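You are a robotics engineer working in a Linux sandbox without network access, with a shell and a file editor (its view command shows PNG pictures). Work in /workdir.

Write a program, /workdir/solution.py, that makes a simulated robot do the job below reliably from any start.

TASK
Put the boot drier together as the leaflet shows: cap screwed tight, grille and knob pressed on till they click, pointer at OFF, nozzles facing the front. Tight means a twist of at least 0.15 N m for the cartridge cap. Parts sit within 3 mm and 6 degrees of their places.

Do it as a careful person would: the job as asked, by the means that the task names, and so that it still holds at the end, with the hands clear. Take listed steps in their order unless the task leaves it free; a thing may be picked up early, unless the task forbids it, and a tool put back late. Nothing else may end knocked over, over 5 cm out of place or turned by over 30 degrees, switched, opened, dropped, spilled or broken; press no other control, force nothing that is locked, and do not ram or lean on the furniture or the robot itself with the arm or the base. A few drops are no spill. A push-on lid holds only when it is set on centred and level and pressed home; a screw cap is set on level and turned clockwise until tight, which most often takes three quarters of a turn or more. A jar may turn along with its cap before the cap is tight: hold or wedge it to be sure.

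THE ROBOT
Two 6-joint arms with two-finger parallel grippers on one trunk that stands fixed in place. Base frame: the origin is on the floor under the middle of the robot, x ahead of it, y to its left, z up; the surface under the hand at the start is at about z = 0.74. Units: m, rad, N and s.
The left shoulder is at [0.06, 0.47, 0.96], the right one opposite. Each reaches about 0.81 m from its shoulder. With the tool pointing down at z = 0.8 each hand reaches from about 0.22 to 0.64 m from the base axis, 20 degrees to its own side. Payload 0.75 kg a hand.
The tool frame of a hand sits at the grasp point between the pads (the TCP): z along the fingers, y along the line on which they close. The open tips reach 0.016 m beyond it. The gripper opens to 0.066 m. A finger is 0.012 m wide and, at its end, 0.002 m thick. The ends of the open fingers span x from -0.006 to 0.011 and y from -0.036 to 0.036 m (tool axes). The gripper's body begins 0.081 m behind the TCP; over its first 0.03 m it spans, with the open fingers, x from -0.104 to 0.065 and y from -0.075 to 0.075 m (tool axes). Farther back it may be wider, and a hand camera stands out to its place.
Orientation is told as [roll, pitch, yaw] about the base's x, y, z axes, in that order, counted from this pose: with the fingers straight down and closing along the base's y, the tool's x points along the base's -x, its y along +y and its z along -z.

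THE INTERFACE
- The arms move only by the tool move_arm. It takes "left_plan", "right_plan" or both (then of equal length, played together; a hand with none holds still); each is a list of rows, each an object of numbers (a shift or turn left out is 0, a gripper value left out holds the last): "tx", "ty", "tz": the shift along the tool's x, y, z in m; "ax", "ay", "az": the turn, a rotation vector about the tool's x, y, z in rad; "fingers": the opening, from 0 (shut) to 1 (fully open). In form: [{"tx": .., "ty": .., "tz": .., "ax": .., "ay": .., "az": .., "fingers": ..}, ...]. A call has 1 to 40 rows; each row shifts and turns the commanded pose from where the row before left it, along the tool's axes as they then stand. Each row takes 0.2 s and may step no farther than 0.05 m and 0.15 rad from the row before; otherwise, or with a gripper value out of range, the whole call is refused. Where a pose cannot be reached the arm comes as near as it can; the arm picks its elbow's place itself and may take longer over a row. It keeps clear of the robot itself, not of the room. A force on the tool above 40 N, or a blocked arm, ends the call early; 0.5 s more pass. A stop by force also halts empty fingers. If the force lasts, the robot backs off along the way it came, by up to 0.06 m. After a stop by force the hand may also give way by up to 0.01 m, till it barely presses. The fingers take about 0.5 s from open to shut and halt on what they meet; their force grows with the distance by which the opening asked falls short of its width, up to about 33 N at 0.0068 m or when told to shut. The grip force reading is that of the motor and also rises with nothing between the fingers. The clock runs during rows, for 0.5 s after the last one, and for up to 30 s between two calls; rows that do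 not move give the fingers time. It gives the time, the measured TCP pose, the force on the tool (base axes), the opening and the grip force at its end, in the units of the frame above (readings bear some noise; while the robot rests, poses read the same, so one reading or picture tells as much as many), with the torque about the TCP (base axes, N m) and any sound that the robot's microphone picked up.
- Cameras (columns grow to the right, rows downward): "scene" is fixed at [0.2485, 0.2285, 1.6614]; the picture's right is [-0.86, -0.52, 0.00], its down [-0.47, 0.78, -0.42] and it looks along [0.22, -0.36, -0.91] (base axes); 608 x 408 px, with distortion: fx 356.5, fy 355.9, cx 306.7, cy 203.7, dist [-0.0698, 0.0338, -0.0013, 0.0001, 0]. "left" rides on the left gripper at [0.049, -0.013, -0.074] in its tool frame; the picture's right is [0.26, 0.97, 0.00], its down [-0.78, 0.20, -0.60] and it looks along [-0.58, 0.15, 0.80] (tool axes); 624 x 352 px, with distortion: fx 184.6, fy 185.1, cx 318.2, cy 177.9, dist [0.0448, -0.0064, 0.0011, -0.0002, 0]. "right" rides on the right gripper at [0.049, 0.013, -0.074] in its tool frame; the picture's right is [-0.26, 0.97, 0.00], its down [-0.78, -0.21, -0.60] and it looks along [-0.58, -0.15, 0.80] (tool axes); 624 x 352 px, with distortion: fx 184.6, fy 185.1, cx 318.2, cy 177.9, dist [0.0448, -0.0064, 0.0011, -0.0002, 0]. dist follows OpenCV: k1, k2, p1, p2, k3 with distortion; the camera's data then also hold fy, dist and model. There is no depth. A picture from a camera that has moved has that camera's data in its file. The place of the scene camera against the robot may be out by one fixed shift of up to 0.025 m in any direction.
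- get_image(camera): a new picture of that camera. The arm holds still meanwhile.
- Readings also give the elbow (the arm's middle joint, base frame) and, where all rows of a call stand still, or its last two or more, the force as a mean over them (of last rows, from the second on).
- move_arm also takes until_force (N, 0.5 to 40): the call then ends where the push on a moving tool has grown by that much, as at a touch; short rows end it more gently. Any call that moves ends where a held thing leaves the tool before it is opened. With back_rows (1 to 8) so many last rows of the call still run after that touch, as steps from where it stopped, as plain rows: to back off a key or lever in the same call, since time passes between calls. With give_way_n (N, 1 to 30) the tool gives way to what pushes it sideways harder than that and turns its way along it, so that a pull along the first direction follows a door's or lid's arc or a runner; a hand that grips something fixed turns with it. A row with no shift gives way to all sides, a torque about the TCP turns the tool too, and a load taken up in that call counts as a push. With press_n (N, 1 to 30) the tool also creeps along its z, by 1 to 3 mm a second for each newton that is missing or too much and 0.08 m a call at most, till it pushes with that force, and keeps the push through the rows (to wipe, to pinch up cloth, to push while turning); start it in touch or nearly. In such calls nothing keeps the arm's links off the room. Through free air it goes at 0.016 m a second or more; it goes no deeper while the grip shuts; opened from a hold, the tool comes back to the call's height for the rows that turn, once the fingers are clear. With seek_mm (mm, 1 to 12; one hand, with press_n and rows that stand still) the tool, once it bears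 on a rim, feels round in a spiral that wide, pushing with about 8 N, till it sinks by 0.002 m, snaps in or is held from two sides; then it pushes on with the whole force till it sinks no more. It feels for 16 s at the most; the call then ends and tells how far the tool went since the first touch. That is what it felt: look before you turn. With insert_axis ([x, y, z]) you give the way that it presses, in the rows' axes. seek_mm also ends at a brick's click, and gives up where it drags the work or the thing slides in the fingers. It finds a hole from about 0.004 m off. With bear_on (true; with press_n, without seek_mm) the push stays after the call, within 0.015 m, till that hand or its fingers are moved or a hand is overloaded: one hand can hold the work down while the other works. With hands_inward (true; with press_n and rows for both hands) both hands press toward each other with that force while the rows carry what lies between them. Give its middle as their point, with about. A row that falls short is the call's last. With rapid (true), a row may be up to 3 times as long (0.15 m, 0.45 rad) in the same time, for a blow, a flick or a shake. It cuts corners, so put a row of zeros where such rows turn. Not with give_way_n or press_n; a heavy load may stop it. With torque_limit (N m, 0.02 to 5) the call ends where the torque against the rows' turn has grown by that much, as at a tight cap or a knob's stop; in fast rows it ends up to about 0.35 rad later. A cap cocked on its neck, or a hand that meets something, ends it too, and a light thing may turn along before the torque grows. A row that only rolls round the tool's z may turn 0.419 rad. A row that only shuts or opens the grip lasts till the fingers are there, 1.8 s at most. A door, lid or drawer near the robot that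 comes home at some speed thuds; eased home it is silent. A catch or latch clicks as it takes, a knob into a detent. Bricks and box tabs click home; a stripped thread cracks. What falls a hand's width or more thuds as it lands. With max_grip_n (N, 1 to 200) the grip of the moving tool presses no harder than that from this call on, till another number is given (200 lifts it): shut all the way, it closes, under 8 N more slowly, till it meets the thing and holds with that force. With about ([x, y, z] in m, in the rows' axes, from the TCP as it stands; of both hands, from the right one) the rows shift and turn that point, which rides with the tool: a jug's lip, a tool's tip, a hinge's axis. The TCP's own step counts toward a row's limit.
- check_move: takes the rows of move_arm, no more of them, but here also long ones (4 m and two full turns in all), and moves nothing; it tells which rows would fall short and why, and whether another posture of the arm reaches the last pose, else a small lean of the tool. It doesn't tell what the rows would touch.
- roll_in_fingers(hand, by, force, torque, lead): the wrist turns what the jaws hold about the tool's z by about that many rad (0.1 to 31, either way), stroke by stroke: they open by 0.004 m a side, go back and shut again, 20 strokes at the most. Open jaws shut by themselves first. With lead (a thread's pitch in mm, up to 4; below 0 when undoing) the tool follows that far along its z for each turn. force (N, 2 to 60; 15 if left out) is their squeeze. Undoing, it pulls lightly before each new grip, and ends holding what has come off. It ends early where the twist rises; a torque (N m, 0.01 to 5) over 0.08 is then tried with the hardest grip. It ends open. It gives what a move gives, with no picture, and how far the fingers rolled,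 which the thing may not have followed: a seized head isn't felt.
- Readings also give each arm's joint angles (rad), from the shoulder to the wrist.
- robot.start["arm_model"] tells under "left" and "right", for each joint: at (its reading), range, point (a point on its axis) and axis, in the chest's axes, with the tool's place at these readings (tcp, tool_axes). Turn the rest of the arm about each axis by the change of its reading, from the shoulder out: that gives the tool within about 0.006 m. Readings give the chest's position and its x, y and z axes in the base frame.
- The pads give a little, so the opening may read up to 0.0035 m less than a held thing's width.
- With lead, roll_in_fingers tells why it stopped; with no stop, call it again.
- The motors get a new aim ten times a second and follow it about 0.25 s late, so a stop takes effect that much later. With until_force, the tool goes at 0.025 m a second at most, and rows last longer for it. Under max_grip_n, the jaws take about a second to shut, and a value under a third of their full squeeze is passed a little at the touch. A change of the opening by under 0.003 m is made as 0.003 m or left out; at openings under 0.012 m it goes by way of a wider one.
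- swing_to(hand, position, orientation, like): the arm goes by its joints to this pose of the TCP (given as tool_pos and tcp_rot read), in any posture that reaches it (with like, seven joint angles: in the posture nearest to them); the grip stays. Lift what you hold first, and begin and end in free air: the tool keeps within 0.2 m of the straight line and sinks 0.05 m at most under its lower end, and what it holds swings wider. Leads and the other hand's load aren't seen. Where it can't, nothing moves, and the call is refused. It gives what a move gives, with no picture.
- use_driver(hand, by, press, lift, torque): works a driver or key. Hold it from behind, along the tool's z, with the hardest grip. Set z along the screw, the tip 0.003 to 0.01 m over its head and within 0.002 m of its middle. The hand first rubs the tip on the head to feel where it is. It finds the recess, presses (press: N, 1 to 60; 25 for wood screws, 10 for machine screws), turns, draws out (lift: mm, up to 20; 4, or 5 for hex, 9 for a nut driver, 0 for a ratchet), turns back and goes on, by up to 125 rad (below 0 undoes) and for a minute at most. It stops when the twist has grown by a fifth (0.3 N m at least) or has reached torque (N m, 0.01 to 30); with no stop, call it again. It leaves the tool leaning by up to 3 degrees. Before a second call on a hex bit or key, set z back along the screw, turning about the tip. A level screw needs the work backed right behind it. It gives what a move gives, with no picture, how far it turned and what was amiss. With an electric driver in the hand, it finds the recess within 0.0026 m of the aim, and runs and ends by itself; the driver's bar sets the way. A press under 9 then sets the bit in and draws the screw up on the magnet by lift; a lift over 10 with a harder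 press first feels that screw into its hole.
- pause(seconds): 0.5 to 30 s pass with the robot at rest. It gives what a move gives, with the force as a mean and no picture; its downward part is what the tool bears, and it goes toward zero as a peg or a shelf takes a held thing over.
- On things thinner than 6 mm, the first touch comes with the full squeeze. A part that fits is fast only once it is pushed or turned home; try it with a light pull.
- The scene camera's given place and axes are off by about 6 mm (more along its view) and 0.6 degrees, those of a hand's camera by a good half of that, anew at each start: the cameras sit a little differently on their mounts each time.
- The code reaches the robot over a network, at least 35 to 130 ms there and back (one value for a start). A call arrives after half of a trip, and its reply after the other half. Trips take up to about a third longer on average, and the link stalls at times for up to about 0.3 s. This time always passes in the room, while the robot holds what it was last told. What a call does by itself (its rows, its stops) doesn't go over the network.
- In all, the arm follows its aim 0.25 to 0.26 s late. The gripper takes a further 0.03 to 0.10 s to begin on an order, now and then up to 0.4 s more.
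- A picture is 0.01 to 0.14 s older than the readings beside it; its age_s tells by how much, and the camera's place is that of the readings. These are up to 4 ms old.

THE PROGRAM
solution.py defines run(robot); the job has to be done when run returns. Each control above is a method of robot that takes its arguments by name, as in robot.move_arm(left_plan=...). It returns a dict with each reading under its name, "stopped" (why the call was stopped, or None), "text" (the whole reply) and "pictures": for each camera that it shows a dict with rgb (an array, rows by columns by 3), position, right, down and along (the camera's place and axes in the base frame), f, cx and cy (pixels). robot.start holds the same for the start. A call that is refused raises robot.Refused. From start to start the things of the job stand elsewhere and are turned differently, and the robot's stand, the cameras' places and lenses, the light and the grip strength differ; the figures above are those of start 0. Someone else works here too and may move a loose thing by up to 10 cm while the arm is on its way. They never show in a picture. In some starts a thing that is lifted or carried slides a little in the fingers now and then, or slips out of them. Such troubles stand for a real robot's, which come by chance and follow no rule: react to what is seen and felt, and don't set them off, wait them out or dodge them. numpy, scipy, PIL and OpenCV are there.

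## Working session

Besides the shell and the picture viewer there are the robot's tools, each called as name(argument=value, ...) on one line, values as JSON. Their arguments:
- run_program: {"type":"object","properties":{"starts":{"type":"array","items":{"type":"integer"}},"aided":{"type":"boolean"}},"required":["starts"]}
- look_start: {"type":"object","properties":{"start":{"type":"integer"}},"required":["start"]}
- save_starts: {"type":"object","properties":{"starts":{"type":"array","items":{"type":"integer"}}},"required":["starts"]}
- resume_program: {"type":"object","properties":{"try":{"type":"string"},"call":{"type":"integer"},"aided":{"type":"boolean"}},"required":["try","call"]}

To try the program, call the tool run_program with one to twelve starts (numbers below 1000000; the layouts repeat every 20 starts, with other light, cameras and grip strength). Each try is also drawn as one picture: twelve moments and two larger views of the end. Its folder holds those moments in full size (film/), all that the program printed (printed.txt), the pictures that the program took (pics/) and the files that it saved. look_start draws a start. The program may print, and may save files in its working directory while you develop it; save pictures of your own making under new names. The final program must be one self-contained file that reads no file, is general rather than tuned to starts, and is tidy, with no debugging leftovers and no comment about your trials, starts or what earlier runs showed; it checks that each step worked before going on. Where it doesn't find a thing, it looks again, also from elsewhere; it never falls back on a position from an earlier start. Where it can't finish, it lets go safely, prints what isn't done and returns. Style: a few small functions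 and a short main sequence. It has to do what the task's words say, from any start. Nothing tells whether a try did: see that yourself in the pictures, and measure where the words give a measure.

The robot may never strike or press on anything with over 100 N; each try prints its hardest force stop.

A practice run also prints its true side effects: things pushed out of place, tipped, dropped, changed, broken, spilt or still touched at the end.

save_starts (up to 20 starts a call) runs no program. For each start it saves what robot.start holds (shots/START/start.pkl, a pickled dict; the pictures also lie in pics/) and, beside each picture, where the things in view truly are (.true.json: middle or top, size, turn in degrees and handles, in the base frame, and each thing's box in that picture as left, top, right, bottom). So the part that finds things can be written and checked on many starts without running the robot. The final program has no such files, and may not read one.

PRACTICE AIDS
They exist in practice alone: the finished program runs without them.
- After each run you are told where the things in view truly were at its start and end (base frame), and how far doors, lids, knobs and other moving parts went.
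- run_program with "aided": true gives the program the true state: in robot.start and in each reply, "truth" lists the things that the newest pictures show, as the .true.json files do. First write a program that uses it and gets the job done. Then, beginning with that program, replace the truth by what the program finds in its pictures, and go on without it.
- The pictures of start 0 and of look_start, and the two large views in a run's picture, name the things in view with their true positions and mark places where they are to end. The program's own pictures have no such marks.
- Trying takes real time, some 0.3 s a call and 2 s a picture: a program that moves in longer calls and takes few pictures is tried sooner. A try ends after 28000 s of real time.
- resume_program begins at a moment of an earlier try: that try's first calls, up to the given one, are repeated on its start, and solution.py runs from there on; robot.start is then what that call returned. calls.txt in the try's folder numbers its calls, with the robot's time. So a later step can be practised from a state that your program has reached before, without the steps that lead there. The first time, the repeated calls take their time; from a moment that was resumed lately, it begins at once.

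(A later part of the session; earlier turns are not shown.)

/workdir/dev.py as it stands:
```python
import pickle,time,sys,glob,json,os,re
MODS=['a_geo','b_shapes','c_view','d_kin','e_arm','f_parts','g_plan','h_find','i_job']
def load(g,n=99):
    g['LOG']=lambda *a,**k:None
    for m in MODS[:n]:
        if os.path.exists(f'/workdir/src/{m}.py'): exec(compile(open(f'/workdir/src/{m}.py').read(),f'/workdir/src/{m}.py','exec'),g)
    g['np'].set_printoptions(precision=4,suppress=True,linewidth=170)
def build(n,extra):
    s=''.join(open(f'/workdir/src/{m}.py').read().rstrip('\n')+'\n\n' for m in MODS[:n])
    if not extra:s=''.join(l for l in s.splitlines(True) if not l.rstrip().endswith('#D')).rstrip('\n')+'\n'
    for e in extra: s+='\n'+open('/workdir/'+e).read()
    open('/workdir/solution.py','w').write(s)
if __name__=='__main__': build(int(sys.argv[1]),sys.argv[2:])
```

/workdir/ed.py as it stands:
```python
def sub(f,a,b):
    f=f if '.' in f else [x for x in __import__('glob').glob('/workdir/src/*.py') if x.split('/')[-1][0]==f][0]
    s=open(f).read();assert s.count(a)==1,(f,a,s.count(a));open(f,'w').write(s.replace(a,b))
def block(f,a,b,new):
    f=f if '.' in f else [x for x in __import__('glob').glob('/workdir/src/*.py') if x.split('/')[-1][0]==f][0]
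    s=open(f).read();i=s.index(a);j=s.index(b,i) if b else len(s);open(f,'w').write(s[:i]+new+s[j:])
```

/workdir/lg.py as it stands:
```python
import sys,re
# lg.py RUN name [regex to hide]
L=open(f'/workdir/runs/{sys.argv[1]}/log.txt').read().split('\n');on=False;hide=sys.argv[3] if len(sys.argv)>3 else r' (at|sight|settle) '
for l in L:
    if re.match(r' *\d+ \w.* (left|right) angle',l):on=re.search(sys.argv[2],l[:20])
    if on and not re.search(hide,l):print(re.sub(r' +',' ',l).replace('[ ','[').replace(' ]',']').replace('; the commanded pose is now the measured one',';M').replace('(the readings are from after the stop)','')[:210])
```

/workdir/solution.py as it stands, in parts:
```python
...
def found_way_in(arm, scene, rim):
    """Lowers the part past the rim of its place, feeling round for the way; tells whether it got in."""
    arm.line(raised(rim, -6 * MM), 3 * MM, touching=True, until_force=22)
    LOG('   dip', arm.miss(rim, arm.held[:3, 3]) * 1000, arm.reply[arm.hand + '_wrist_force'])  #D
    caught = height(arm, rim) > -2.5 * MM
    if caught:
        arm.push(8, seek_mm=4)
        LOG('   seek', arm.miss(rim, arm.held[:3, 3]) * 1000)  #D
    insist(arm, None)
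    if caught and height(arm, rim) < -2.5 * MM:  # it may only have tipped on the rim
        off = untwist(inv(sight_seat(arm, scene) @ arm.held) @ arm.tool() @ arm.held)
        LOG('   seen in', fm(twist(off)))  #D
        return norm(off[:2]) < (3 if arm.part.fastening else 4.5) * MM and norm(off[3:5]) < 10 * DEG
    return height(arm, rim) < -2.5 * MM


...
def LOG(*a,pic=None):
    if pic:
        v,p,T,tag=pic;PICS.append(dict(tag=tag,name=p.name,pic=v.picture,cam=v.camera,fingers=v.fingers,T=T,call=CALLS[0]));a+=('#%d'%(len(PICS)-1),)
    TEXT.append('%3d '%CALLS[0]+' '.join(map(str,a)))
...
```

run_program(starts=[237,253,273,279,280,283,293,297])

```text
start 237: the program ran to its end; ended at 806 s after 393 calls; force stops 0; side effects: none; picture: runs/041_start237/film.png
truly, at the start (base frame, m): boot drier base middle [0.455, -0.024, 0.775], turned -92.0 degrees; pleated air filter middle [0.356, 0.255, 0.75], turned 6.0 degrees; scent cartridge middle [0.569, 0.075, 0.765], turned -99.0 degrees; drip catcher middle [0.364, -0.329, 0.749], turned -178.0 degrees; air duct middle [0.695, 0.258, 0.819], turned -46.0 degrees; shoe nozzle middle [0.518, 0.164, 0.774], turned -120.0 degrees; air duct middle [0.559, -0.319, 0.819], turned -130.0 degrees; shoe nozzle middle [0.52, -0.21, 0.774], turned -79.0 degrees; duct brace middle [0.306, -0.074, 0.747], turned -87.0 degrees; filter grille middle [0.413, 0.169, 0.747], turned -88.0 degrees; cartridge cap middle [0.589, 0.211, 0.753], turned -84.0 degrees; timer knob middle [0.428, -0.248, 0.75], turned -17.0 degrees; tongue of the washed left trainer middle [0.462, 0.452, 0.828], turned to -0.0 degrees (shut 0.0, open 50.0); suede brush middle [0.418, -0.415, 0.749], turned -90.0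 degrees; washed left trainer middle [0.46, 0.454, 0.801], turned 90.0 degrees; red polish tin middle [0.335, -0.415, 0.748], turned -90.0 degrees
truly, at the end (base frame, m): boot drier base middle [0.453, -0.025, 0.775], turned -91.0 degrees; pleated air filter middle [0.493, -0.026, 0.799], turned 89.0 degrees; drip catcher middle [0.413, -0.023, 0.802], turned 89.0 degrees; air duct middle [0.495, 0.055, 0.853], turned -91.0 degrees; shoe nozzle middle [0.493, 0.055, 0.947], turned -91.0 degrees; air duct middle [0.492, -0.105, 0.853], turned -91.0 degrees; shoe nozzle middle [0.489, -0.104, 0.947], turned -91.0 degrees; duct brace middle [0.494, -0.024, 0.906], turned 89.0 degrees; filter grille middle [0.493, -0.025, 0.808], turned -91.0 degrees; cartridge cap middle [0.415, 0.073, 0.814], turned -67.0 degrees; timer knob middle [0.407, -0.121, 0.811], turned -90.0 degrees; tongue of the washed left trainer middle [0.462, 0.452, 0.828], turned to -0.0 degrees (shut 0.0, open 50.0); red polish tin middle [0.335, -0.415, 0.748], turned -90.0 degrees; green lace strap middle [0.345, 0.337, 0.757], turned -90.0 degrees; white lace strap middle [0.385, 0.337, 0.757], turned -90.0 degrees; brown box left front ear middle [0.36, -0.517, 0.741], turned to -0.0 degrees (shut 90.0, open 0.0)
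truly, parts that move: tongue of the washed left trainer turns from 0 (shut) to 50 (open) degrees: -0 at the start, -0 to -0 on the way, -0 at the end; brown box left front ear turns from 90 (shut) to 0 (open) degrees: -0 at the start, -0 to -0 on the way, -0 at the end; brown box left back ear turns from 90 (shut) to 0 (open) degrees: 0 at the start, 0 to 0 on the way, 0 at the end
calls 390 real 1509 s cpu 128 MB 310
The boot drier is put together.

start 253: the program ran to its end; ended at 849 s after 413 calls; force stops 1, the hardest at 40 N; side effects: none; picture: runs/041_start253/film.png
truly, at the start (base frame, m): boot drier base middle [0.426, -0.027, 0.775], turned -90.0 degrees; pleated air filter middle [0.284, 0.219, 0.75], turned -76.0 degrees; scent cartridge middle [0.559, 0.084, 0.765], turned -45.0 degrees; drip catcher middle [0.329, -0.317, 0.749], turned -179.0 degrees; air duct middle [0.652, 0.238, 0.819], turned -36.0 degrees; shoe nozzle middle [0.524, 0.169, 0.774], turned -129.0 degrees; air duct middle [0.615, -0.308, 0.819], turned -49.0 degrees; shoe nozzle middle [0.468, -0.226, 0.774], turned -95.0 degrees; duct brace middle [0.274, 0.017, 0.747], turned -83.0 degrees; filter grille middle [0.383, 0.178, 0.747], turned 179.0 degrees; cartridge cap middle [0.49, 0.247, 0.753], turned -175.0 degrees; timer knob middle [0.305, -0.181, 0.75], turned 164.0 degrees; suede brush middle [0.368, -0.415, 0.749], turned -90.0 degrees; white lace strap middle [0.335, 0.337, 0.757], turned -90.0 degrees; red lace strap middle [0.375, 0.337, 0.757], turned -90.0 degrees; green lace strap middle [0.295, 0.337, 0.757], turned -90.0 degrees
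truly, at the end (base frame, m): boot drier base middle [0.425, -0.025, 0.775], turned -90.0 degrees; pleated air filter middle [0.465, -0.026, 0.799], turned 89.0 degrees; drip catcher middle [0.386, -0.025, 0.802], turned -90.0 degrees; air duct middle [0.466, 0.055, 0.853], turned -90.0 degrees; shoe nozzle middle [0.464, 0.055, 0.947], turned -90.0 degrees; air duct middle [0.465, -0.105, 0.853], turned -90.0 degrees; shoe nozzle middle [0.463, -0.105, 0.947], turned -90.0 degrees; duct brace middle [0.466, -0.024, 0.906], turned -90.0 degrees; filter grille middle [0.465, -0.026, 0.808], turned 89.0 degrees; cartridge cap middle [0.386, 0.072, 0.814], turned -139.0 degrees; timer knob middle [0.381, -0.122, 0.811], turned -92.0 degrees; tongue of the washed left trainer middle [0.412, 0.452, 0.828], turned to -0.0 degrees (shut 0.0, open 50.0); green lace strap middle [0.295, 0.337, 0.757], turned -90.0 degrees; white lace strap middle [0.335, 0.337, 0.757], turned -90.0 degrees; red polish tin middle [0.285, -0.415, 0.748], turned -90.0 degrees; red lace strap middle [0.375, 0.337, 0.757], turned -90.0 degrees
truly, parts that move: tongue of the washed left trainer turns from 0 (shut) to 50 (open) degrees: -0 at the start, -0 to -0 on the way, -0 at the end; brown box left front ear turns from 90 (shut) to 0 (open) degrees: -0 at the start, -0 to -0 on the way, -0 at the end; brown box left lid wing turns from 90 (shut) to 0 (open) degrees: 0 at the start, 0 to 0 on the way, 0 at the end
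Trying again: the knob doesn't sit right for pressing
calls 410 real 1576 s cpu 115 MB 304
The boot drier is put together.

start 273: the program ran to its end; ended at 781 s after 415 calls; force stops 1, the hardest at 40 N; side effects: none; picture: runs/041_start273/film.png
truly, at the start (base frame, m): boot drier base middle [0.426, -0.027, 0.775], turned -90.0 degrees; pleated air filter middle [0.284, 0.219, 0.75], turned -76.0 degrees; scent cartridge middle [0.559, 0.084, 0.765], turned -45.0 degrees; drip catcher middle [0.329, -0.317, 0.749], turned -179.0 degrees; air duct middle [0.652, 0.238, 0.819], turned -36.0 degrees; shoe nozzle middle [0.524, 0.169, 0.774], turned -129.0 degrees; air duct middle [0.615, -0.308, 0.819], turned -49.0 degrees; shoe nozzle middle [0.468, -0.226, 0.774], turned -95.0 degrees; duct brace middle [0.274, 0.017, 0.747], turned -83.0 degrees; filter grille middle [0.383, 0.178, 0.747], turned 179.0 degrees; cartridge cap middle [0.49, 0.247, 0.753], turned -175.0 degrees; timer knob middle [0.305, -0.181, 0.75], turned 164.0 degrees; white lace strap middle [0.335, 0.337, 0.757], turned -90.0 degrees; red lace strap middle [0.375, 0.337, 0.757], turned -90.0 degrees; green lace strap middle [0.295, 0.337, 0.757], turned -90.0 degrees; blue lace strap middle [0.415, 0.337, 0.757], turned -90.0 degrees
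truly, at the end (base frame, m): boot drier base middle [0.43, -0.031, 0.775], turned -91.0 degrees; pleated air filter middle [0.47, -0.031, 0.799], turned 89.0 degrees; drip catcher middle [0.39, -0.029, 0.802], turned -91.0 degrees; air duct middle [0.472, 0.049, 0.853], turned -91.0 degrees; shoe nozzle middle [0.47, 0.049, 0.947], turned -91.0 degrees; air duct middle [0.469, -0.111, 0.853], turned -91.0 degrees; shoe nozzle middle [0.466, -0.111, 0.947], turned -91.0 degrees; duct brace middle [0.47, -0.031, 0.906], turned -91.0 degrees; filter grille middle [0.47, -0.031, 0.808], turned 89.0 degrees; cartridge cap middle [0.391, 0.067, 0.814], turned -169.0 degrees; timer knob middle [0.384, -0.127, 0.811], turned -93.0 degrees; tongue of the washed left trainer middle [0.412, 0.452, 0.828], turned to -0.0 degrees (shut 0.0, open 50.0); green lace strap middle [0.295, 0.337, 0.757], turned -90.0 degrees; white lace strap middle [0.335, 0.337, 0.757], turned -90.0 degrees; red polish tin middle [0.285, -0.415, 0.748], turned -90.0 degrees; red lace strap middle [0.375, 0.337, 0.757], turned -90.0 degrees
truly, parts that move: tongue of the washed left trainer turns from 0 (shut) to 50 (open) degrees: -0 at the start, -0 to -0 on the way, -0 at the end; brown box left front ear turns from 90 (shut) to 0 (open) degrees: -0 at the start, -0 to -0 on the way, -0 at the end; brown box left side turns from 90 (shut) to 0 (open) degrees: 0 at the start, 0 to 0 on the way, 0 at the end; brown box left lid wing turns from 90 (shut) to 0 (open) degrees: 0 at the start, 0 to 0 on the way, 0 at the end; brown box left back ear turns from 90 (shut) to 0 (open) degrees: 0 at the start, 0 to 0 on the way, 0 at the end
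Trying again: the grille doesn't sit right for pressing
Trying again: the knob doesn't sit right for pressing
calls 412 real 1429 s cpu 110 MB 307
The boot drier is put together.

start 279: the program ran to its end; ended at 739 s after 388 calls; force stops 0; side effects: none; picture: runs/041_start279/film.png
truly, at the start (base frame, m): boot drier base middle [0.475, -0.017, 0.775], turned -88.0 degrees; pleated air filter middle [0.297, 0.165, 0.75], turned -91.0 degrees; scent cartridge middle [0.593, 0.029, 0.765], turned 117.0 degrees; drip catcher middle [0.471, -0.3, 0.749], turned 174.0 degrees; air duct middle [0.623, 0.239, 0.819], turned 4.0 degrees; shoe nozzle middle [0.527, 0.173, 0.774], turned -162.0 degrees; air duct middle [0.598, -0.22, 0.819], turned -154.0 degrees; shoe nozzle middle [0.503, -0.212, 0.774], turned -66.0 degrees; duct brace middle [0.326, -0.008, 0.747], turned -85.0 degrees; filter grille middle [0.417, 0.17, 0.747], turned -87.0 degrees; cartridge cap middle [0.456, 0.249, 0.753], turned 55.0 degrees; timer knob middle [0.32, -0.224, 0.75], turned -138.0 degrees; red polish tin middle [0.335, -0.415, 0.748], turned -90.0 degrees; suede brush middle [0.418, -0.415, 0.749], turned -90.0 degrees; green lace strap middle [0.345, 0.337, 0.757], turned -90.0 degrees; white lace strap middle [0.385, 0.337, 0.757], turned -90.0 degrees
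truly, at the end (base frame, m): boot drier base middle [0.475, -0.016, 0.775], turned -88.0 degrees; pleated air filter middle [0.515, -0.015, 0.799], turned -88.0 degrees; drip catcher middle [0.436, -0.017, 0.802], turned 92.0 degrees; air duct middle [0.512, 0.065, 0.853], turned -88.0 degrees; shoe nozzle middle [0.51, 0.064, 0.947], turned -88.0 degrees; air duct middle [0.519, -0.095, 0.853], turned -88.0 degrees; shoe nozzle middle [0.517, -0.095, 0.947], turned -88.0 degrees; duct brace middle [0.516, -0.015, 0.906], turned 92.0 degrees; filter grille middle [0.515, -0.015, 0.808], turned -88.0 degrees; cartridge cap middle [0.431, 0.079, 0.814], turned 58.0 degrees; timer knob middle [0.435, -0.115, 0.811], turned -87.0 degrees; tongue of the washed left trainer middle [0.462, 0.452, 0.828], turned to -0.0 degrees (shut 0.0, open 50.0); green lace strap middle [0.345, 0.337, 0.757], turned -90.0 degrees; red polish tin middle [0.335, -0.415, 0.748], turned -90.0 degrees; white lace strap middle [0.385, 0.337, 0.757], turned -90.0 degrees; red lace strap middle [0.425, 0.337, 0.757], turned -90.0 degrees
truly, parts that move: tongue of the washed left trainer turns from 0 (shut) to 50 (open) degrees: -0 at the start, -0 to -0 on the way, -0 at the end; brown box left front ear turns from 90 (shut) to 0 (open) degrees: -0 at the start, -0 to -0 on the way, -0 at the end
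calls 385 real 1323 s cpu 100 MB 310
The boot drier is put together.

start 280: the program ran to its end; ended at 867 s after 446 calls; force stops 1, the hardest at 40 N; side effects: none; picture: runs/041_start280/film.png
truly, at the start (base frame, m): boot drier base middle [0.446, -0.02, 0.775], turned -89.0 degrees; pleated air filter middle [0.321, 0.188, 0.75], turned -82.0 degrees; scent cartridge middle [0.594, 0.187, 0.765], turned -43.0 degrees; drip catcher middle [0.43, -0.224, 0.749], turned -165.0 degrees; air duct middle [0.399, 0.251, 0.819], turned -130.0 degrees; shoe nozzle middle [0.507, 0.172, 0.774], turned -148.0 degrees; air duct middle [0.556, -0.335, 0.819], turned -178.0 degrees; shoe nozzle middle [0.519, -0.211, 0.774], turned -92.0 degrees; duct brace middle [0.587, -0.105, 0.747], turned -94.0 degrees; filter grille middle [0.418, 0.17, 0.747], turned -90.0 degrees; cartridge cap middle [0.578, 0.133, 0.753], turned -90.0 degrees; timer knob middle [0.338, -0.263, 0.75], turned -142.0 degrees; red polish tin middle [0.335, -0.415, 0.748], turned -90.0 degrees; suede brush middle [0.418, -0.415, 0.749], turned -90.0 degrees; spare laces middle [0.495, -0.415, 0.748], turned -90.0 degrees; suede eraser middle [0.572, -0.415, 0.748], turned -90.0 degrees
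truly, at the end (base frame, m): boot drier base middle [0.446, -0.019, 0.775], turned -90.0 degrees; pleated air filter middle [0.486, -0.019, 0.799], turned 90.0 degrees; drip catcher middle [0.406, -0.018, 0.802], turned -90.0 degrees; air duct middle [0.486, 0.062, 0.853], turned 90.0 degrees; shoe nozzle middle [0.484, 0.062, 0.947], turned -90.0 degrees; air duct middle [0.487, -0.098, 0.853], turned 90.0 degrees; shoe nozzle middle [0.485, -0.097, 0.947], turned -90.0 degrees; duct brace middle [0.487, -0.018, 0.906], turned -90.0 degrees; filter grille middle [0.486, -0.018, 0.808], turned 90.0 degrees; cartridge cap middle [0.405, 0.078, 0.814], turned 8.0 degrees; timer knob middle [0.403, -0.116, 0.811], turned -89.0 degrees; tongue of the washed left trainer middle [0.462, 0.452, 0.828], turned to -0.0 degrees (shut 0.0, open 50.0); green lace strap middle [0.345, 0.337, 0.757], turned -90.0 degrees; red polish tin middle [0.335, -0.415, 0.748], turned -90.0 degrees; white lace strap middle [0.385, 0.337, 0.757], turned -90.0 degrees; red lace strap middle [0.425, 0.337, 0.757], turned -90.0 degrees
truly, parts that move: tongue of the washed left trainer turns from 0 (shut) to 50 (open) degrees: -0 at the start, -0 to -0 on the way, -0 at the end; brown box left front ear turns from 90 (shut) to 0 (open) degrees: -0 at the start, -0 to -0 on the way, -0 at the end; brown box left back ear turns from 90 (shut) to 0 (open) degrees: 0 at the start, 0 to 0 on the way, 0 at the end; brown box left lid wing turns from 90 (shut) to 0 (open) degrees: 0 at the start, 0 to 0 on the way, 0 at the end
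calls 443 real 1573 s cpu 136 MB 310
The boot drier is put together.

start 283: the program ran to its end; ended at 885 s after 418 calls; force stops 2, the hardest at 40 N; side effects: none; picture: runs/041_start283/film.png
truly, at the start (base frame, m): boot drier base middle [0.428, 0.002, 0.775], turned -90.0 degrees; pleated air filter middle [0.259, 0.228, 0.75], turned -76.0 degrees; scent cartridge middle [0.258, 0.311, 0.765], turned 112.0 degrees; drip catcher middle [0.367, -0.223, 0.749], turned -84.0 degrees; air duct middle [0.561, 0.059, 0.819], turned 94.0 degrees; shoe nozzle middle [0.513, 0.197, 0.774], turned -104.0 degrees; air duct middle [0.553, -0.045, 0.819], turned 15.0 degrees; shoe nozzle middle [0.448, -0.201, 0.774], turned 70.0 degrees; duct brace middle [0.293, 0.028, 0.747], turned -96.0 degrees; filter grille middle [0.357, 0.196, 0.747], turned -103.0 degrees; cartridge cap middle [0.393, 0.279, 0.753], turned -100.0 degrees; timer knob middle [0.267, -0.201, 0.75], turned -153.0 degrees; white lace strap middle [0.335, 0.387, 0.757], turned -90.0 degrees; green lace strap middle [0.295, 0.387, 0.757], turned -90.0 degrees; red lace strap middle [0.375, 0.387, 0.757], turned -90.0 degrees; blue lace strap middle [0.415, 0.387, 0.757], turned -90.0 degrees
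truly, at the end (base frame, m): boot drier base middle [0.429, 0.001, 0.775], turned -90.0 degrees; pleated air filter middle [0.469, 0.0, 0.799], turned 90.0 degrees; drip catcher middle [0.389, 0.002, 0.802], turned -90.0 degrees; air duct middle [0.47, 0.081, 0.853], turned 90.0 degrees; shoe nozzle middle [0.468, 0.08, 0.947], turned -90.0 degrees; air duct middle [0.469, -0.079, 0.853], turned 90.0 degrees; shoe nozzle middle [0.467, -0.078, 0.947], turned -90.0 degrees; duct brace middle [0.47, 0.0, 0.906], turned -90.0 degrees; filter grille middle [0.469, 0.001, 0.808], turned 89.0 degrees; cartridge cap middle [0.389, 0.098, 0.814], turned -124.0 degrees; timer knob middle [0.384, -0.096, 0.811], turned -94.0 degrees; tongue of the washed left trainer middle [0.412, 0.502, 0.828], turned to -0.0 degrees (shut 0.0, open 50.0); green lace strap middle [0.295, 0.387, 0.757], turned -90.0 degrees; white lace strap middle [0.335, 0.387, 0.757], turned -90.0 degrees; red lace strap middle [0.375, 0.387, 0.757], turned -90.0 degrees; red polish tin middle [0.285, -0.365, 0.748], turned -90.0 degrees
truly, parts that move: tongue of the washed left trainer turns from 0 (shut) to 50 (open) degrees: -0 at the start, -0 to -0 on the way, -0 at the end; brown box left back ear turns from 90 (shut) to 0 (open) degrees: 0 at the start, 0 to 0 on the way, 0 at the end; brown box left front ear turns from 90 (shut) to 0 (open) degrees: -0 at the start, -0 to -0 on the way, -0 at the end
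calls 415 real 1735 s cpu 126 MB 302
The boot drier is put together.

start 293: the program ran to its end; ended at 718 s after 372 calls; force stops 1, the hardest at 40 N; side effects: none; picture: runs/041_start293/film.png
truly, at the start (base frame, m): boot drier base middle [0.426, -0.027, 0.775], turned -90.0 degrees; pleated air filter middle [0.284, 0.219, 0.75], turned -76.0 degrees; scent cartridge middle [0.559, 0.084, 0.765], turned -45.0 degrees; drip catcher middle [0.329, -0.317, 0.749], turned -179.0 degrees; air duct middle [0.652, 0.238, 0.819], turned -36.0 degrees; shoe nozzle middle [0.524, 0.169, 0.774], turned -129.0 degrees; air duct middle [0.615, -0.308, 0.819], turned -49.0 degrees; shoe nozzle middle [0.468, -0.226, 0.774], turned -95.0 degrees; duct brace middle [0.274, 0.017, 0.747], turned -83.0 degrees; filter grille middle [0.383, 0.178, 0.747], turned 179.0 degrees; cartridge cap middle [0.49, 0.247, 0.753], turned -175.0 degrees; timer knob middle [0.305, -0.181, 0.75], turned 164.0 degrees; spare laces middle [0.445, -0.415, 0.748], turned -90.0 degrees; suede brush middle [0.368, -0.415, 0.749], turned -90.0 degrees; suede eraser middle [0.522, -0.415, 0.748], turned -90.0 degrees; red polish tin middle [0.285, -0.415, 0.748], turned -90.0 degrees
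truly, at the end (base frame, m): boot drier base middle [0.425, -0.026, 0.775], turned -90.0 degrees; pleated air filter middle [0.466, -0.027, 0.799], turned 90.0 degrees; drip catcher middle [0.386, -0.025, 0.802], turned -90.0 degrees; air duct middle [0.467, 0.054, 0.853], turned -90.0 degrees; shoe nozzle middle [0.464, 0.055, 0.947], turned -90.0 degrees; air duct middle [0.465, -0.106, 0.853], turned -91.0 degrees; shoe nozzle middle [0.463, -0.106, 0.947], turned -91.0 degrees; duct brace middle [0.466, -0.026, 0.906], turned -90.0 degrees; filter grille middle [0.465, -0.026, 0.808], turned 89.0 degrees; cartridge cap middle [0.386, 0.071, 0.814], turned -166.0 degrees; timer knob middle [0.381, -0.123, 0.811], turned -90.0 degrees; tongue of the washed left trainer middle [0.412, 0.452, 0.828], turned to -0.0 degrees (shut 0.0, open 50.0); green lace strap middle [0.295, 0.337, 0.757], turned -90.0 degrees; red polish tin middle [0.285, -0.415, 0.748], turned -90.0 degrees; white lace strap middle [0.335, 0.337, 0.757], turned -90.0 degrees; red lace strap middle [0.375, 0.337, 0.757], turned -90.0 degrees
truly, parts that move: tongue of the washed left trainer turns from 0 (shut) to 50 (open) degrees: -0 at the start, -0 to -0 on the way, -0 at the end; brown box left front ear turns from 90 (shut) to 0 (open) degrees: -0 at the start, -0 to -0 on the way, -0 at the end; brown box left back ear turns from 90 (shut) to 0 (open) degrees: 0 at the start, 0 to 0 on the way, 0 at the end
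Trying again: the filter is no longer where it was
calls 369 real 1270 s cpu 100 MB 310
The boot drier is put together.

start 297: the program ran to its end; ended at 748 s after 364 calls; force stops 1, the hardest at 40 N; side effects: none; picture: runs/041_start297/film.png
truly, at the start (base frame, m): boot drier base middle [0.455, -0.024, 0.775], turned -92.0 degrees; pleated air filter middle [0.356, 0.256, 0.75], turned 6.0 degrees; scent cartridge middle [0.569, 0.075, 0.765], turned -99.0 degrees; drip catcher middle [0.364, -0.329, 0.749], turned -178.0 degrees; air duct middle [0.695, 0.259, 0.819], turned -46.0 degrees; shoe nozzle middle [0.518, 0.164, 0.774], turned -120.0 degrees; air duct middle [0.559, -0.319, 0.819], turned -130.0 degrees; shoe nozzle middle [0.521, -0.21, 0.774], turned -79.0 degrees; duct brace middle [0.306, -0.074, 0.747], turned -87.0 degrees; filter grille middle [0.413, 0.169, 0.747], turned -88.0 degrees; cartridge cap middle [0.589, 0.211, 0.753], turned -84.0 degrees; timer knob middle [0.429, -0.248, 0.75], turned -17.0 degrees; green lace strap middle [0.345, 0.337, 0.757], turned -90.0 degrees; white lace strap middle [0.385, 0.337, 0.757], turned -90.0 degrees; red lace strap middle [0.425, 0.337, 0.757], turned -90.0 degrees; red polish tin middle [0.335, -0.415, 0.748], turned -90.0 degrees
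truly, at the end (base frame, m): boot drier base middle [0.455, -0.024, 0.775], turned -92.0 degrees; pleated air filter middle [0.495, -0.026, 0.799], turned 88.0 degrees; drip catcher middle [0.416, -0.022, 0.802], turned 88.0 degrees; air duct middle [0.497, 0.054, 0.853], turned -92.0 degrees; shoe nozzle middle [0.495, 0.055, 0.947], turned -92.0 degrees; air duct middle [0.492, -0.105, 0.853], turned -92.0 degrees; shoe nozzle middle [0.489, -0.105, 0.947], turned -92.0 degrees; duct brace middle [0.495, -0.025, 0.906], turned 88.0 degrees; filter grille middle [0.495, -0.025, 0.808], turned -92.0 degrees; cartridge cap middle [0.418, 0.074, 0.814], turned -7.0 degrees; timer knob middle [0.408, -0.12, 0.811], turned -95.0 degrees; tongue of the washed left trainer middle [0.462, 0.452, 0.828], turned to -0.0 degrees (shut 0.0, open 50.0); green lace strap middle [0.345, 0.337, 0.757], turned -90.0 degrees; red polish tin middle [0.335, -0.415, 0.748], turned -90.0 degrees; white lace strap middle [0.385, 0.337, 0.757], turned -90.0 degrees; brown box left front ear middle [0.361, -0.517, 0.741], turned to -0.0 degrees (shut 90.0, open 0.0)
truly, parts that move: tongue of the washed left trainer turns from 0 (shut) to 50 (open) degrees: -0 at the start, -0 to -0 on the way, -0 at the end; brown box left front ear turns from 90 (shut) to 0 (open) degrees: -0 at the start, -0 to -0 on the way, -0 at the end; brown box left back ear turns from 90 (shut) to 0 (open) degrees: 0 at the start, 0 to 0 on the way, 0 at the end
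calls 361 real 1418 s cpu 124 MB 301
The boot drier is put together.
```

```bash
cd /workdir; for r in 041_start283 041_start297; do python3 lg.py $r knob ' at | sight | held | drier | arrive | settle | pointer ' | cut -c1-150 | tail -14; echo; done; python3 lg.py 041_start273 grille ' at | sight | held | drier | arrive | settle ' | cut -c1-150 | head -24
```

```text
231 seek [0.4 0.6 -7.6]
232 seen in [0.2 0.6 1.8 0.7 1. 1.]
233 askew 1.2 [0.1 0.6 1.9 0.6 1.1 1.2]
234 press 6 [94.8 -44. 85.9] [0.5, 2.9, 13.0] False
236 askew 0.3 [-0.1 0.5 1.8 1.1 -0.1 0.3]
237 press 12 [94.5 -44. 85.7] [-2.3, -1.8, 16.7] False
240 on top right angle 30 w 0 h 28 aside 0 ahead 0 lean 0 open 0
242 after 0.82 110 [0.1 -0.2 0.2 0.1 0.1 -2.4] other 0.82 110 [-0.1 -0.3 1. 0.1 0.3 -2.3] #53
244 after 0.83 99 [0.2 -0.3 0.1 -0.1 0.3 -1.7] other 0.83 98 [0.1 -0.4 -0.1 -0.5 0.8 -1.8] #54
247 from [99.7 -41.8 104.5]
248 press 14 [99.2 -40.9 99.2] [-0.5, -0.5, 20.9] False
249 [move_arm] heard: snap
249 press 22 [99.7 -41. 98.] [-5.6, -5.4, 27.8] True
253 after 0.79 102 [0.1 -0.2 0.2 -0. 0.3 -2.4] other 0.81 103 [-0.1 -0.3 0.4 -0.1 0.8 -2.2] #55

205 knob right angle 30 w 32 h 10 aside 0 ahead 0 lean 0 open 48 cost 0.0 to [97.2 -44. 61. 0.]
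216 shut 30.2 of 31.5
225 dip [-0.4 0.9 -0.8] [3.8, 3.6, 13.2]
226 seek [-0. 0.5 -8.]
227 seen in [-0.8 -0. 1.2 0.7 0. -0.2]
228 askew -0.1 [-0.8 -0.2 1.5 0.8 -0.2 -0.1]
229 press 6 [98.7 -42.9 85.9] [2.8, 1.3, 13.2] False
231 askew -0.1 [-0.8 -0.2 1.4 1. -0.2 -0.1]
232 [move_arm] heard: snap
232 press 12 [98.5 -43.6 83.8] [-7.5, -6.8, 14.8] True
236 after 0.80 107 [-0.1 -0.3 0.4 -0.1 0.3 -2.6] other 0.84 107 [-0.3 -0.3 0.8 -0. 0.6 -2.6] #48

 57 grille left angle 0 w 51 h 8 aside 8 ahead 0 lean -22 open 66 cost 1.2 to [0. 40.1 60.3 180.]
 69 shut 50.0 of 51.0
 79 dip [0.7 -0.1 -0.8] [-13.4, 14.3, 2.2]
 80 seek [2.6 2. -3.5]
 81 seen in [-2. -1.8 3.6 0.1 -0.6 -0.3]
 82 askew -0.3 [-2. -1.9 3.6 0.2 -0.8 -0.3]
 83 press 14 [-12.2 43.9 84.9] [-3.8, 7.0, 19.5] False
 84 press 22 [-11.1 45.1 84.8] [-9.7, 13.2, 24.0] False
 85 press 30 [-7.3 47.6 84.1] [-14.4, 17.2, 31.1] False
 88 on top right angle 315 w 0 h 23 aside 0 ahead 0 lean 8 open 0
 91 after 0.70 438 [-0.6 -0.6 1. -0.3 -1.2 -1.1] other 0.94 425 [-3.3 -0.5 1.1 -0.2 -4.1 -0.5] #15
 93 after 0.72 398 [-0.6 -0.6 1.2 -0.3 -1.1 -1.1] other 0.93 391 [-3.4 -0.5 1.3 -0.3 -4.1 -0.5] #16
 93 >>> Trying again: the grille doesn't sit right for pressing
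 93 grille right angle 0 w 51 h 8 aside 0 ahead 0 lean 15 open 66 cost 0.2 to [0. 40.1 60.3 180.]
104 shut 50.0 of 51.0
111 dip [-0.6 0.3 -5.5] [7.7, 4.9, 8.2]
112 askew -0.2 [0.4 -0.4 1.3 0.1 -0.1 -0.2]
113 press 14 [5.1 44.8 83.2] [-1.7, -5.0, 18.3] False
114 [move_arm] heard: snap
114 press 22 [4.8 45.1 82.8] [-0.3, -4.4, 27.1] True
118 after 0.96 411 [-0.1 -0. 0.1 -0.1 -0.1 -0.4] other 0.96 414 [0. -0.1 -0. -0.2 -0.2 -0.4] #24
```

```bash
cd /workdir && python3 - <<'EOF'
from ed import *
sub('i', "(3 if arm.part.fastening else 4.5)", "(2.5 if arm.part.fastening else 4.5)")
EOF
rm -rf src_v14 && cp -r src src_v14 && python3 dev.py 9 && python3 t65.py; awk 'length>120' solution.py; grep -c "LOG\|#D\|pickle\|open(" solution.py; md5sum solution.py; cp solution.py clean_v14.py; ls runs | sed 's/.*start//' | sort -n | uniq | tail -5
```

```text
unused run
route 31 lines
tour 27 lines
coloured_like unused {'layer'}
undefined set()
0
ce2727b6d590f4a6178736b45bb7f1d9  solution.py
279
280
283
293
297
```

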